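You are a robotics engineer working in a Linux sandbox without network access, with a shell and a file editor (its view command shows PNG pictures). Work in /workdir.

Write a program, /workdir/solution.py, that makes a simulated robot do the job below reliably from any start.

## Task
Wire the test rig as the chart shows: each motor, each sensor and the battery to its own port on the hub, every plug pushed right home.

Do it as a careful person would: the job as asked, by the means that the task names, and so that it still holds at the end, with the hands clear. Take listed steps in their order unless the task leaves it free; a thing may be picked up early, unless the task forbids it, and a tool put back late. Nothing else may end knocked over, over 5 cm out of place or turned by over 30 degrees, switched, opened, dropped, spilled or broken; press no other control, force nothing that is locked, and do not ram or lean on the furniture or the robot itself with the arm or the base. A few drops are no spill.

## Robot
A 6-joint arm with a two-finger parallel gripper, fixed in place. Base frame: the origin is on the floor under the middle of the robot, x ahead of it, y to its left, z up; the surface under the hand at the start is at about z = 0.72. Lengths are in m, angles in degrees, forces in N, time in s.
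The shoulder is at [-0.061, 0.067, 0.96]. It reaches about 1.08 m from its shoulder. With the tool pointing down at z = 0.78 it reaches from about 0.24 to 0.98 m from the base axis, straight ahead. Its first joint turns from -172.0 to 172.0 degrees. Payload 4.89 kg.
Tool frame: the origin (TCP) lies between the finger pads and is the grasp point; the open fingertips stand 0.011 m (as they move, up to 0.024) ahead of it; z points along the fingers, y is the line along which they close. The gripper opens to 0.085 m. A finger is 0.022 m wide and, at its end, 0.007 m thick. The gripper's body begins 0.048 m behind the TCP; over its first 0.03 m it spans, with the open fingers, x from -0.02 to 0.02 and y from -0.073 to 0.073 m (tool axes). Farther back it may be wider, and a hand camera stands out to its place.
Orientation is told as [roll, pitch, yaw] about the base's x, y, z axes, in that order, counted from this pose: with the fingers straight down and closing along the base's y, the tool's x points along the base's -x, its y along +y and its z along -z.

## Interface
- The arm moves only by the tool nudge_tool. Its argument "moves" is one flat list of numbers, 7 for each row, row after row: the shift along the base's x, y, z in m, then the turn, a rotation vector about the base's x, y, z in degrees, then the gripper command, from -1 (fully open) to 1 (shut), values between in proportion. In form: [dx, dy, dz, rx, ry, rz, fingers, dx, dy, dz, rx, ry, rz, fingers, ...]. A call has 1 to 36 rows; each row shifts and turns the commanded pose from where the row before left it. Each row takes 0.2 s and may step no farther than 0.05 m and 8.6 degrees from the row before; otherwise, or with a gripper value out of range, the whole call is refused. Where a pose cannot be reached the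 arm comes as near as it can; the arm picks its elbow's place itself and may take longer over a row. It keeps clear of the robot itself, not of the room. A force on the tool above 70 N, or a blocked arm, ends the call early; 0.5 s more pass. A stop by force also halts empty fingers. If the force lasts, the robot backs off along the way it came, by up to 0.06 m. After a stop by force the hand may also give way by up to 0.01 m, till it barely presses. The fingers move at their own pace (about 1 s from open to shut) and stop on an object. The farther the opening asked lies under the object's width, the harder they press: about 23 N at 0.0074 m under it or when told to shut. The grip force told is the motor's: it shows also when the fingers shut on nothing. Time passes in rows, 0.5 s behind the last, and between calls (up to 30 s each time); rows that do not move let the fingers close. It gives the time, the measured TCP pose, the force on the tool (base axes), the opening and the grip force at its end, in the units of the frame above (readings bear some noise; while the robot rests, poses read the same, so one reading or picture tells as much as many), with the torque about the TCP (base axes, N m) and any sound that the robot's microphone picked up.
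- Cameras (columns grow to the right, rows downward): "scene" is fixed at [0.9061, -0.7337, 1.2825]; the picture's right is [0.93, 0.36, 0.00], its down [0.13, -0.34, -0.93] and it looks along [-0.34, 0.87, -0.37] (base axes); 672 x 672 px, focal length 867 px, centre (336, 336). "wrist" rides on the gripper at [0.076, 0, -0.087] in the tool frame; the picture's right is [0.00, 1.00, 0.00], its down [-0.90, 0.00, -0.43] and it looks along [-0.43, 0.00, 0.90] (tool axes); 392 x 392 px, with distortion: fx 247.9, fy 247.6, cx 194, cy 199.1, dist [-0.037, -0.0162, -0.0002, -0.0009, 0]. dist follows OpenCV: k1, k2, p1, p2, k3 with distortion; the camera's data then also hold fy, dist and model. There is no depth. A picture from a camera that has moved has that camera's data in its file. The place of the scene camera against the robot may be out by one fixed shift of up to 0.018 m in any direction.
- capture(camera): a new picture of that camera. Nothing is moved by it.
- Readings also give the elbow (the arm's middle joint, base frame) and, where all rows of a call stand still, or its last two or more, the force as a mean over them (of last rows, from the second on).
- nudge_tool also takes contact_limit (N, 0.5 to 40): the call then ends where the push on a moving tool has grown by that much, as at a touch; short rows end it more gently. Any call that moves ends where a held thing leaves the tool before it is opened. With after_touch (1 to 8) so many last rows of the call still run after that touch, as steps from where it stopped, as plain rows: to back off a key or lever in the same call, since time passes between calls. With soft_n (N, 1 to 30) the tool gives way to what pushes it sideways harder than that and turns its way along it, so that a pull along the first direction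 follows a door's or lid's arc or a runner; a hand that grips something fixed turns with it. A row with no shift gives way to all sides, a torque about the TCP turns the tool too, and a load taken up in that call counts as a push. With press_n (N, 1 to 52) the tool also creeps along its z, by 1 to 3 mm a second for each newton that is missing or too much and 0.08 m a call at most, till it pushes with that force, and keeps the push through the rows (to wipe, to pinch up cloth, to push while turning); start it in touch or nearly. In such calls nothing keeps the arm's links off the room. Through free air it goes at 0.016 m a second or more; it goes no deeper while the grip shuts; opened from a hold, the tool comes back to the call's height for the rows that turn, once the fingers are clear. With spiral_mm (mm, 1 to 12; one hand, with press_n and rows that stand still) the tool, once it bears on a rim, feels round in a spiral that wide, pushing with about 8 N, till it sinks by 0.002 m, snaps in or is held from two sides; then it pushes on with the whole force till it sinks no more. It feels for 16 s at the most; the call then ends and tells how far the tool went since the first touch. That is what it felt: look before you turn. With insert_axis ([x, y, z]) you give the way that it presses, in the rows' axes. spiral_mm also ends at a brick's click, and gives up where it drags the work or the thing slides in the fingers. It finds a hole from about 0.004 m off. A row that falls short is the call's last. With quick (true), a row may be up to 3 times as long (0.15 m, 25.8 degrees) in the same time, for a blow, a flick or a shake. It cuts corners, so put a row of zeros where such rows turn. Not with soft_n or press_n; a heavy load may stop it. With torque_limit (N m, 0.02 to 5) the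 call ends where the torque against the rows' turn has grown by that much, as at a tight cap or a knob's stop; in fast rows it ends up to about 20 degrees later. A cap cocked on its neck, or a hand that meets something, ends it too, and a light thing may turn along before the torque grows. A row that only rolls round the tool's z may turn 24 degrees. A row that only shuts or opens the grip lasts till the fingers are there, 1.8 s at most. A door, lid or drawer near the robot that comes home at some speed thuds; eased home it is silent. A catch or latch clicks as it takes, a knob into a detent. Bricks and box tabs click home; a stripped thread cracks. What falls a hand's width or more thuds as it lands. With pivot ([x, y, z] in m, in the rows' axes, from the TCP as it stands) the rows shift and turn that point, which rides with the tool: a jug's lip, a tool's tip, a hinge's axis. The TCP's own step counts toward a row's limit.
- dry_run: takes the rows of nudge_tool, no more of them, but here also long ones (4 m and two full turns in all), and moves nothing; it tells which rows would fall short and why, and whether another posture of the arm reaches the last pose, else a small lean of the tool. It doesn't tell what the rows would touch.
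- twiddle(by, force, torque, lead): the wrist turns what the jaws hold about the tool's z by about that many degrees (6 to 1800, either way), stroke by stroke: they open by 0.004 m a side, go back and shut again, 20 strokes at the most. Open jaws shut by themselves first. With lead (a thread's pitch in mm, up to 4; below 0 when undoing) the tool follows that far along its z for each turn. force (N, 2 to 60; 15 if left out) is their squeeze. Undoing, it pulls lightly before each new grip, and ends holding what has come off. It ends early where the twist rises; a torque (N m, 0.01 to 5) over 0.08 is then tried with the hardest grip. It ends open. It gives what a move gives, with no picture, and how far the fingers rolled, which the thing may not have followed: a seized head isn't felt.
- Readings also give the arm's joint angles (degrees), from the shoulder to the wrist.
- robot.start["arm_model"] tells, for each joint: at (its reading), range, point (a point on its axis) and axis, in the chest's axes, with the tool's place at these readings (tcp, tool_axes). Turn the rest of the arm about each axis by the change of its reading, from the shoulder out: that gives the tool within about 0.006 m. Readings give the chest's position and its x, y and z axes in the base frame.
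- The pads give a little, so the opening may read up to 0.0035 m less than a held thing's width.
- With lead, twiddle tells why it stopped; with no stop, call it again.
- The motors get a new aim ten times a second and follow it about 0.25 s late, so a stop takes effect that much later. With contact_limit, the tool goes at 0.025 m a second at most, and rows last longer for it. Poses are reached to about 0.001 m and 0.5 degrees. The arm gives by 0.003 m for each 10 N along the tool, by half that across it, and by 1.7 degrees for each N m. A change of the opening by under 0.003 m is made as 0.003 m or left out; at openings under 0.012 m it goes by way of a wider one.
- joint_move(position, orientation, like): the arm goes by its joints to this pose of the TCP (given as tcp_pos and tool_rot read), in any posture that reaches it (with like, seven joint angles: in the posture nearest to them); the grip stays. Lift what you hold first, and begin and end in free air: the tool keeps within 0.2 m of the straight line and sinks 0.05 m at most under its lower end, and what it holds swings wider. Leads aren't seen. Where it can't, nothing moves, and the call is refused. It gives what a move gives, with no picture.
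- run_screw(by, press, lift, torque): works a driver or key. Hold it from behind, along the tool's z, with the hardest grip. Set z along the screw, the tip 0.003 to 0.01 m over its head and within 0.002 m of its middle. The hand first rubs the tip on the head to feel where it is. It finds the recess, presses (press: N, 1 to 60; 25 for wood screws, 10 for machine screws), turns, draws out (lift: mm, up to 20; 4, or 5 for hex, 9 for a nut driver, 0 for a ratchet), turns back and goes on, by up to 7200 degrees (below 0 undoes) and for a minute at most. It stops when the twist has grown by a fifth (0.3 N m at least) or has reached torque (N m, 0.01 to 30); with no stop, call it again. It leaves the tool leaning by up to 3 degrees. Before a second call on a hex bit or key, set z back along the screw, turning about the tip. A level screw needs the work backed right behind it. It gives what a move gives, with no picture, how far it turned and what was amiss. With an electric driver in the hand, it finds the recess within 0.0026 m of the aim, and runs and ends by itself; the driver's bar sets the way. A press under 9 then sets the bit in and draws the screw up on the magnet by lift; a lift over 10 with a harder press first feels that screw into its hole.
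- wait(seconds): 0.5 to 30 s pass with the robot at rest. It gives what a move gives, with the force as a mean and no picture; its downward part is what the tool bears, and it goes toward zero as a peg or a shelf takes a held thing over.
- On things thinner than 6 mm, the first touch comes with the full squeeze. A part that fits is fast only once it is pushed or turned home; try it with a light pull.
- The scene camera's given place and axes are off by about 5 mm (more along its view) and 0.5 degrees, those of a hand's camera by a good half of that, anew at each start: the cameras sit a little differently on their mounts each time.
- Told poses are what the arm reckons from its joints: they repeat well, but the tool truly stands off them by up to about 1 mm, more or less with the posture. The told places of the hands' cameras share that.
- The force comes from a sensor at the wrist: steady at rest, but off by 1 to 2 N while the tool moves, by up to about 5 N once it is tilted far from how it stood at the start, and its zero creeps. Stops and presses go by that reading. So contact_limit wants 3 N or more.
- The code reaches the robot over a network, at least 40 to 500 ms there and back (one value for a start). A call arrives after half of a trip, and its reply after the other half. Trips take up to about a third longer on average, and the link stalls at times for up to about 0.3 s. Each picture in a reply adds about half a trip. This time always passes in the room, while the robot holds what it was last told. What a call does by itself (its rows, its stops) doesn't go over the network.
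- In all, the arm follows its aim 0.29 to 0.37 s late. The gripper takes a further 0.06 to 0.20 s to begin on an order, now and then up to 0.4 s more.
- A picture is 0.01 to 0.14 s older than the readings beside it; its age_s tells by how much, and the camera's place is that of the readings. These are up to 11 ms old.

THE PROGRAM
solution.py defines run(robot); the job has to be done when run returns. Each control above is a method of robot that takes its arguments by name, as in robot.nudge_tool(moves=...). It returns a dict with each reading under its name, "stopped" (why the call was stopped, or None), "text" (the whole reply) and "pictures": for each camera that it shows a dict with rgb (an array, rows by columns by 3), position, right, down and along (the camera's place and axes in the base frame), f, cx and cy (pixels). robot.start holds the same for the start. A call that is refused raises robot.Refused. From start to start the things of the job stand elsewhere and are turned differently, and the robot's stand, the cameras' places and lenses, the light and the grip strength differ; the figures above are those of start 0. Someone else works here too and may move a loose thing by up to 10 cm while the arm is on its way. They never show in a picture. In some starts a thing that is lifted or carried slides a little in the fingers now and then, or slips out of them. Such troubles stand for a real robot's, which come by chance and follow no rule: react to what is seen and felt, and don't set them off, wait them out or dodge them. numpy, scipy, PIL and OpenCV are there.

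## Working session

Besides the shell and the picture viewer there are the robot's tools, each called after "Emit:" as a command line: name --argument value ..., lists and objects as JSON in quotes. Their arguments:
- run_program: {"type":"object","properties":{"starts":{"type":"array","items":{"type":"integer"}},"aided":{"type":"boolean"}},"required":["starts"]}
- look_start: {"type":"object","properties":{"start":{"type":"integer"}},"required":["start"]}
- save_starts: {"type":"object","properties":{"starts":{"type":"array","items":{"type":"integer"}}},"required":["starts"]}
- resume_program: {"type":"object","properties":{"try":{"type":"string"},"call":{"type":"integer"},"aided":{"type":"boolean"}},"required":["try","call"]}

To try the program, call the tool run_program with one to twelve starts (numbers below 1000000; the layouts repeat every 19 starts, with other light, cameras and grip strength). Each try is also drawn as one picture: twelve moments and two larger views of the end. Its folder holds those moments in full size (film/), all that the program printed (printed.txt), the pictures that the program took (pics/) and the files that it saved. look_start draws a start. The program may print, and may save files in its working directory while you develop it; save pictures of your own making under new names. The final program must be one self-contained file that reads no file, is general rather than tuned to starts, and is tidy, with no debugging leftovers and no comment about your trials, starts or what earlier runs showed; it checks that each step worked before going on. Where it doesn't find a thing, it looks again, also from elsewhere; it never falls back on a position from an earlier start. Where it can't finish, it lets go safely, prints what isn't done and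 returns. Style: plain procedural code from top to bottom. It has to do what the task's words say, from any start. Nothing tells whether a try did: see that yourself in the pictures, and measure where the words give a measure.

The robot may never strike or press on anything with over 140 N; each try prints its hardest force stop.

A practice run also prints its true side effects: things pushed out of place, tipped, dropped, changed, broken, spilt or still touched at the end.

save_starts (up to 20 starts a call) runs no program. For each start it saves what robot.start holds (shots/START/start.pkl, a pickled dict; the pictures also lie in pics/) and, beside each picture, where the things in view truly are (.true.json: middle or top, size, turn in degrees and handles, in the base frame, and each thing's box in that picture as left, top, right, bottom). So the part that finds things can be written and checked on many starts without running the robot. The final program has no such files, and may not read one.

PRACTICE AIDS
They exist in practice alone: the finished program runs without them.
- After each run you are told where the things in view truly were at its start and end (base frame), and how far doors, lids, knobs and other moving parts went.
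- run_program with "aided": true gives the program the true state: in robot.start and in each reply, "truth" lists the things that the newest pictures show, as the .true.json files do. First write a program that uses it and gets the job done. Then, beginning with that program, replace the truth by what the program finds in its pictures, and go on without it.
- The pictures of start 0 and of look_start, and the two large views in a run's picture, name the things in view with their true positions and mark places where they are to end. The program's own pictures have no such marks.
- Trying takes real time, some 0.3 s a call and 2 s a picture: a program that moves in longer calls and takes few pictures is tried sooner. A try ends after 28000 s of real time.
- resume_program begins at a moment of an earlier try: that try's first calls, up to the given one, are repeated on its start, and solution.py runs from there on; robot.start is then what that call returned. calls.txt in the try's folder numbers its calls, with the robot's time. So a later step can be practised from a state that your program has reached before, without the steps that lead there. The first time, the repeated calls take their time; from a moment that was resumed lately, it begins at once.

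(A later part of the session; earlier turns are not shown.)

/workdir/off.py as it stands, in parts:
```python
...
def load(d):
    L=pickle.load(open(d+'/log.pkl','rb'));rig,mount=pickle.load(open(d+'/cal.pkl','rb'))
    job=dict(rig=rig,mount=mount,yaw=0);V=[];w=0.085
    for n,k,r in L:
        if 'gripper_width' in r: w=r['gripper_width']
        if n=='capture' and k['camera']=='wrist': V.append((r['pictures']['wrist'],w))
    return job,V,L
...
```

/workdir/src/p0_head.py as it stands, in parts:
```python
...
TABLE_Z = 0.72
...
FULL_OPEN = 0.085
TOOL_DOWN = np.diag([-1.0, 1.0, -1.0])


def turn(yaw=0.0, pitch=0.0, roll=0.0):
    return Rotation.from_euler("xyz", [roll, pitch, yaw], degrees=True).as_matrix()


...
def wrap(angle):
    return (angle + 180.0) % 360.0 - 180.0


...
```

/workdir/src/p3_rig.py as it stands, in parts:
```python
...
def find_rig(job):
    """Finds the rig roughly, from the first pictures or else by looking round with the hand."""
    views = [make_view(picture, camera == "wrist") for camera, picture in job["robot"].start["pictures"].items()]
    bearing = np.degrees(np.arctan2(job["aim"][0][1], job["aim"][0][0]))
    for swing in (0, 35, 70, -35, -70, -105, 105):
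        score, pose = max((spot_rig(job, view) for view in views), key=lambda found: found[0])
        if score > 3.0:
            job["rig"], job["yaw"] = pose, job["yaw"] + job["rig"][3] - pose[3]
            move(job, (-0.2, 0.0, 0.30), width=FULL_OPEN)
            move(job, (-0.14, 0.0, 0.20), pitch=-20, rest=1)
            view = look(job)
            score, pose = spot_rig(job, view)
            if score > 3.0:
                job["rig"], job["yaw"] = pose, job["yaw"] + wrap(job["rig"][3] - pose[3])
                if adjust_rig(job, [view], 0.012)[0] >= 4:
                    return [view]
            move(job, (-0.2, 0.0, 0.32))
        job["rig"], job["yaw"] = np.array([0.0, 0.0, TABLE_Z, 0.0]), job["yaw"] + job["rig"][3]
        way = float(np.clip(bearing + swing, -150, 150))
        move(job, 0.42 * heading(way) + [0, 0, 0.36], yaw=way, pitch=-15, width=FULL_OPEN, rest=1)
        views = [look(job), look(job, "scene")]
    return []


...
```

```bash
cd /workdir; cp -r src src_old1; cat > src/p1_motion.py <<'E'


# ---------------------------------------------------------------- moving the arm

def rig_frame(job):
    """The rig's origin and axes in the base frame."""
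    return job["rig"][:3], turn(job["rig"][3])


def tool_pose(job):
    """The measured place, yaw, pitch and roll of the tool in the rig's frame; the yaw counts on through half turns."""
    origin, axes = rig_frame(job)
    roll, pitch, yaw = job["reply"]["tool_rot"]
    joints = job["reply"]["joint angles"]
    wound = joints[0] - joints[-1]
    return np.array([*((job["reply"]["tcp_pos"] - origin) @ axes), wound + wrap(yaw - wound) - job["rig"][3], pitch, roll])


def tool_force(job):
    return np.array(job["reply"]["contact_force"]) @ rig_frame(job)[1]


def wrist_allows(job, place, yaw):
    origin, axes = rig_frame(job)
    x, y, _ = origin + axes @ place[:3]
    return abs(np.degrees(np.arctan2(y, x)) - 8 - job["rig"][3] - yaw) < 160


def send_rows(job, steps, width, options):
    """Sends steps (shift and turn in the base frame) and notes what is heard; False if the arm was stopped."""
    if width is not None:
        job["width"] = width
    grip = np.clip(1.0 - 2.0 * job["width"] / FULL_OPEN, -1.0, 1.0)
    for first in range(0, len(steps), 36):
        rows = [float(value) for step in steps[first:first + 36] for value in (*step, grip)]
        job["reply"] = job["robot"].nudge_tool(moves=rows, **options)
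        job["heard"] += " ".join(line for line in job["reply"]["text"].splitlines() if "heard" in line)
        if job["reply"]["stopped"]:
            return False
    return True


def move(job, place, yaw=0.0, pitch=0.0, roll=0.0, width=None, step=0.04, rest=0, **options):
    """Moves in a straight line to a pose in the rig's frame; False if the arm was stopped."""
    start, axes = tool_pose(job), rig_frame(job)[1]
    change = np.array([*place[:3], yaw, pitch, roll]) - start
    count = int(max(1, np.ceil(np.linalg.norm(change[:3]) / step), np.ceil(np.abs(change[3:]).sum() / 8.0)))
    turns = [axes @ turn(*(start + change * i / count)[3:]) for i in range(count + 1)]
    steps = [(*(axes @ change[:3] / count), *Rotation.from_matrix(after @ before.T).as_rotvec(degrees=True))
             for before, after in zip(turns, turns[1:])]
    return send_rows(job, steps + [np.zeros(6)] * rest, width, options)


def shift(job, by, width=None, step=0.02, rest=0, **options):
    """Shifts the commanded pose without turning it; False if the arm was stopped."""
    by = rig_frame(job)[1] @ np.asarray(by, float)
    count = int(max(1, np.ceil(np.linalg.norm(by) / step)))
    return send_rows(job, [(*(by / count), 0, 0, 0)] * count + [np.zeros(6)] * rest, width, options)


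def home_in(job, place, yaw=0.0, pitch=0.0):
    """Corrects the tool's pose in free air till it reads right."""
    for _ in range(3):
        error = np.abs(tool_pose(job) - [*place[:3], yaw, pitch, 0])
        if error[:3].max() < 0.0005 and error[3:].max() < 0.6:
            break
        move(job, place, yaw, pitch, step=0.005, rest=1)


def rise(job, height):
    shift(job, (0, 0, max(height - tool_pose(job)[2], 0.0)), step=0.03)


def set_grip(job, width):
    shift(job, (0, 0, 0), width=width)
    return job["reply"]["gripper_width"]
E
python3 - <<'E'
s=open('src/p0_head.py').read()
s=s.replace('TOOL_DOWN = np.diag([-1.0, 1.0, -1.0])\n','''TIP = 0.0238                                # how far the nearly shut fingertips stand below the TCP
RIG_TOP = 0.076
''')
open('src/p0_head.py','w').write(s)
s=open('src/p3_rig.py').read()
s=s.replace('np.degrees(np.arctan2(job["aim"][0][1], job["aim"][0][0]))','np.degrees(np.arctan2(*job["reply"]["tcp_pos"][1::-1]))')
s=s.replace('job["rig"], job["yaw"] = pose, job["yaw"] + job["rig"][3] - pose[3]','job["rig"] = pose')
s=s.replace('job["rig"], job["yaw"] = pose, job["yaw"] + wrap(job["rig"][3] - pose[3])','job["rig"] = pose')
s=s.replace('job["rig"], job["yaw"] = np.array([0.0, 0.0, TABLE_Z, 0.0]), job["yaw"] + job["rig"][3]','job["rig"] = np.array([0.0, 0.0, TABLE_Z, 0.0])')
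open('src/p3_rig.py','w').write(s)
E
grep -n 'yaw"\]\|aim' src/p*.py; python3 - <<'E'
import pickle
L=pickle.load(open('/workdir/runs/007_start0/log.pkl','rb'))
print(len(L), L[0][0].keys())
print(L[1][0]['text'][:900])
E
cat runs/007_start0/printed.txt | cut -c1-210 | head -40
```

```text
20 dict_keys(['stopped', 'text', 't', 'tcp_pos', 'tool_rot', 'contact_force', 'mean force', 'moment', 'gripper_width', 'grasp_force', 'joint angles', 'elbow', "joints allow a turn about the tool's z of", 'chest position', 'chest axes', 'truth', 'pictures'])
t: 19.8
tcp_pos: [0.5243, 0.4401, 0.7719]
tool_rot: [-0.1, 0.1, 45.4]
contact_force: [0.3, 0.1, -0.2]
moment: [0.0, 0.03, 0.01]
gripper_width: 0.0179
grasp_force: 22.8
joint angles: [31.4, 37.1, 0.0, 99.5, 136.6, 90.1, -13.9]
elbow: [0.275, 0.1401, 1.299]
joints allow a turn about the tool's z of: [190.0, -160.0]
chest position: [-0.0001, -0.0, 0.9599]
chest axes: [[1.0, 0.0, 0.0], [0.0, 1.0, 0.0], [0.0, 0.0, 1.0]]
table p [-161.88  397.54  743.8 ] F [-0.14  0.28  0.7 ] M [-0.04 -0.01  0.01] [-0.1, -0.2, 44.8] 0.0263 0.0 ["stopped in row 7: the force on the tool changed by as much as was asked; the commanded pose now lies
down p [-68.97 309.   745.4 ] F [0.   0.28 0.1 ] M [-0.06 -0.01  0.01] [0.2, 0.0, 65.8] 0.0344 0.0 []
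shut p [-69.04 308.92 745.4 ] F [0.07 0.07 0.  ] M [-0.01 -0.01  0.01] [0.2, 0.0, 65.8] 0.0179 22.9 ['mean force: [-0.05, -0.06, 0.19]']
pre p [-31.84  69.54 771.9 ] F [ 0.28 -0.14 -0.2 ] M [0.02 0.02 0.01] [-0.1, 0.1, 45.4] 0.0179 22.8 []
spiral p [-17.42  67.54 771.2 ] F [-2.62 -0.35  0.3 ] M [ 0.04 -0.1  -0.01] [0.4, 3.5, 45.5] 0.0179 22.8 ['mean force: [-5.58, -5.51, 0.09]', 'the tool went since the first touch: [0.0081, 0.0047, -0.0001]', 's
7.0
relax p [-17.56  67.54 771.1 ] F [ 1.98 -1.7  -0.6 ] M [ 0.07 -0.18 -0.03] [0.3, 3.2, 45.5] 0.0179 22.9 []
open p [-18.48  67.62 771.3 ] F [-0.35 -0.49 -0.2 ] M [ 0.06 -0.05  0.  ] [0.6, 3.7, 45.5] 0.0241 0.0 ['mean force: [0.59, -0.29, -0.33]']
truth [0.394, 0.52, 0.727] 51.0 90 [0.72, 0.735]
truth [0.394, 0.52, 0.727] 51.0 90 [0.72, 0.735]
down p [-68.91 217.78 749.4 ] F [-0.21  0.35  0.3 ] M [-0.05 -0.04  0.01] [0.0, 0.4, 50.9] 0.0339 0.1 []
shut p [-68.91 217.78 749.4 ] F [-0.28  0.14  0.6 ] M [-0.01 -0.05  0.01] [0.0, 0.4, 50.9] 0.0179 23.5 ['mean force: [-0.32, -0.06, 0.32]']
pre p [-31.18 102.27 773.8 ] F [-0.07 -0.07 -0.5 ] M [ 0.01 -0.    0.  ] [0.2, 0.0, 45.0] 0.0179 23.0 []
touch p [-20.78 101.91 773.7 ] F [ 2.05 -0.07 -1.  ] M [-0.04 -0.13 -0.01] [0.1, 0.2, 44.9] 0.0179 23.0 ["stopped in row 6: the force on the tool changed by as much as was asked; the commanded pose now lies on 
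  more p [-20.5  101.77 773.6 ] F [-2.97  0.29 -0.1 ] M [ 0.07 -0.04  0.02] [0.0, 0.1, 45.0] 0.0179 22.6 []
  more p [-19.72 101.98 773.8 ] F [-5.16 -0.63  0.5 ] M [ 0.03 -0.06  0.  ] [-0.1, 0.2, 45.0] 0.0179 22.8 []
  more p [-18.59 101.7  773.8 ] F [-8.91  0.43  1.6 ] M [-0.01  0.02  0.01] [0.0, 0.4, 45.0] 0.0179 23.0 []
  more p [-17.67 102.19 773.8 ] F [-12.45  -0.84   2.  ] M [ 0.06  0.17 -0.01] [-0.1, 0.6, 44.9] 0.0179 22.9 []
  more p [-14.21 101.84 773.9 ] F [-8.2   0.43  0.3 ] M [-0.04  0.09  0.01] [0.0, 0.4, 45.0] 0.0179 23.5 ['heard: snap']
  pull p [-14.35 101.84 773.8 ] F [-0.99  0.28 -0.4 ] M [-0.03 -0.04  0.01] [0.0, 0.0, 45.0] 0.0179 23.3 []
  pull p [-14.42 101.91 773.7 ] F [ 2.54 -0.71 -1.1 ] M [-0.05 -0.06 -0.02] [-0.1, -0.2, 44.9] 0.0179 22.3 []
  pull p [-15.13 101.77 773.4 ] F [ 7.78 -0.71 -2.4 ] M [-0.01 -0.13 -0.02] [-0.1, -0.5, 44.9] 0.0179 21.8 []
  pull p [-16.75 101.7  773.5 ] F [ 7.99  0.77 -2.2 ] M [-0.04 -0.09  0.01] [0.0, -0.5, 45.0] 0.0179 22.8 []
  pull p [-21.42 102.12 773.7 ] F [ 2.62 -0.21 -0.6 ] M [ 0.02 -0.06 -0.01] [0.0, -0.2, 45.0] 0.0179 22.6 []
  pull p [-24.04 101.77 773.5 ] F [-0.71 -0.14 -0.4 ] M [ 0.05 -0.04  0.  ] [0.0, 0.0, 45.0] 0.0179 22.8 ['heard: pop']
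  pull p [-25.31 101.21 773.8 ] F [-0.35 -0.21 -0.5 ] M [ 0.04 -0.04  0.  ] [0.0, -0.1, 45.0] 0.0179 22.7 []
  pull p [-27.29 102.34 773.7 ] F [ 0.14 -0.28 -0.6 ] M [0.05 0.02 0.  ] [0.0, -0.1, 45.0] 0.0179 22.6 []
again p [-13.15 101.76 773.8 ] F [-10.82  -0.49   1.9 ] M [0.02 0.09 0.  ] [-0.1, 0.5, 45.0] 0.0179 23.0 ['heard: snap']
relax p [-13.15 101.76 773.8 ] F [-8.7  -0.63  1.  ] M [0.03 0.07 0.01] [-0.1, 0.4, 45.0] 0.0179 22.6 []
open p [-13.01 102.05 774.  ] F [-0.28  1.27  0.6 ] M [ 0.02 -0.09  0.01] [0.0, 0.5, 45.1] 0.0255 0.1 ['mean force: [-0.99, 0.15, 0.19]']
truth [0.555, 0.391, 0.727] 19.0 90 [0.72, 0.735]
down p [-46.53  12.63 745.8 ] F [-0.14 -0.28  0.3 ] M [ 0.02 -0.04  0.  ] [-0.1, -0.3, 19.2] 0.0339 0.0 []
shut p [-46.53  12.63 745.9 ] F [-0.07 -0.21  0.6 ] M [ 0.02 -0.02  0.  ] [-0.1, -0.3, 19.2] 0.0179 23.3 ['mean force: [0.06, -0.14, 0.37]']
pre p [-31.34  -0.04 770.1 ] F [-0.5  -0.21 -0.3 ] M [ 0.03 -0.07  0.  ] [0.0, 0.0, 45.2] 0.0179 23.4 []
touch p [-21.79  -0.12 770.5 ] F [-2.05 -0.49 -0.7 ] M [ 0.1  -0.04  0.  ] [0.0, 0.0, 45.2] 0.0179 22.7 ["stopped in row 6: the force on the tool changed by as much as was asked; the commanded pose now lies on 
  more p [-21.44  -0.19 770.5 ] F [-6.93 -0.56  0.8 ] M [ 0.04  0.03 -0.01] [0.0, 0.3, 45.1] 0.0179 22.6 []
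  more p [-20.1    0.02 770.4 ] F [-9.62  0.86  1.8 ] M [0.04 0.08 0.02] [0.0, 0.4, 45.2] 0.0179 22.9 []
  more p [-19.39  -0.12 770.4 ] F [-12.8    2.06   2.7 ] M [0.02 0.08 0.03] [0.1, 0.5, 45.2] 0.0179 23.3 []
  more p [-16.14  -0.13 770.3 ] F [-8.34  0.71  1.5 ] M [0.06 0.06 0.01] [0.0, 0.3, 45.2] 0.0179 22.6 ['heard: snap']
truth [0.559, 0.272, 0.727] 29.0 90 [0.72, 0.735]
```

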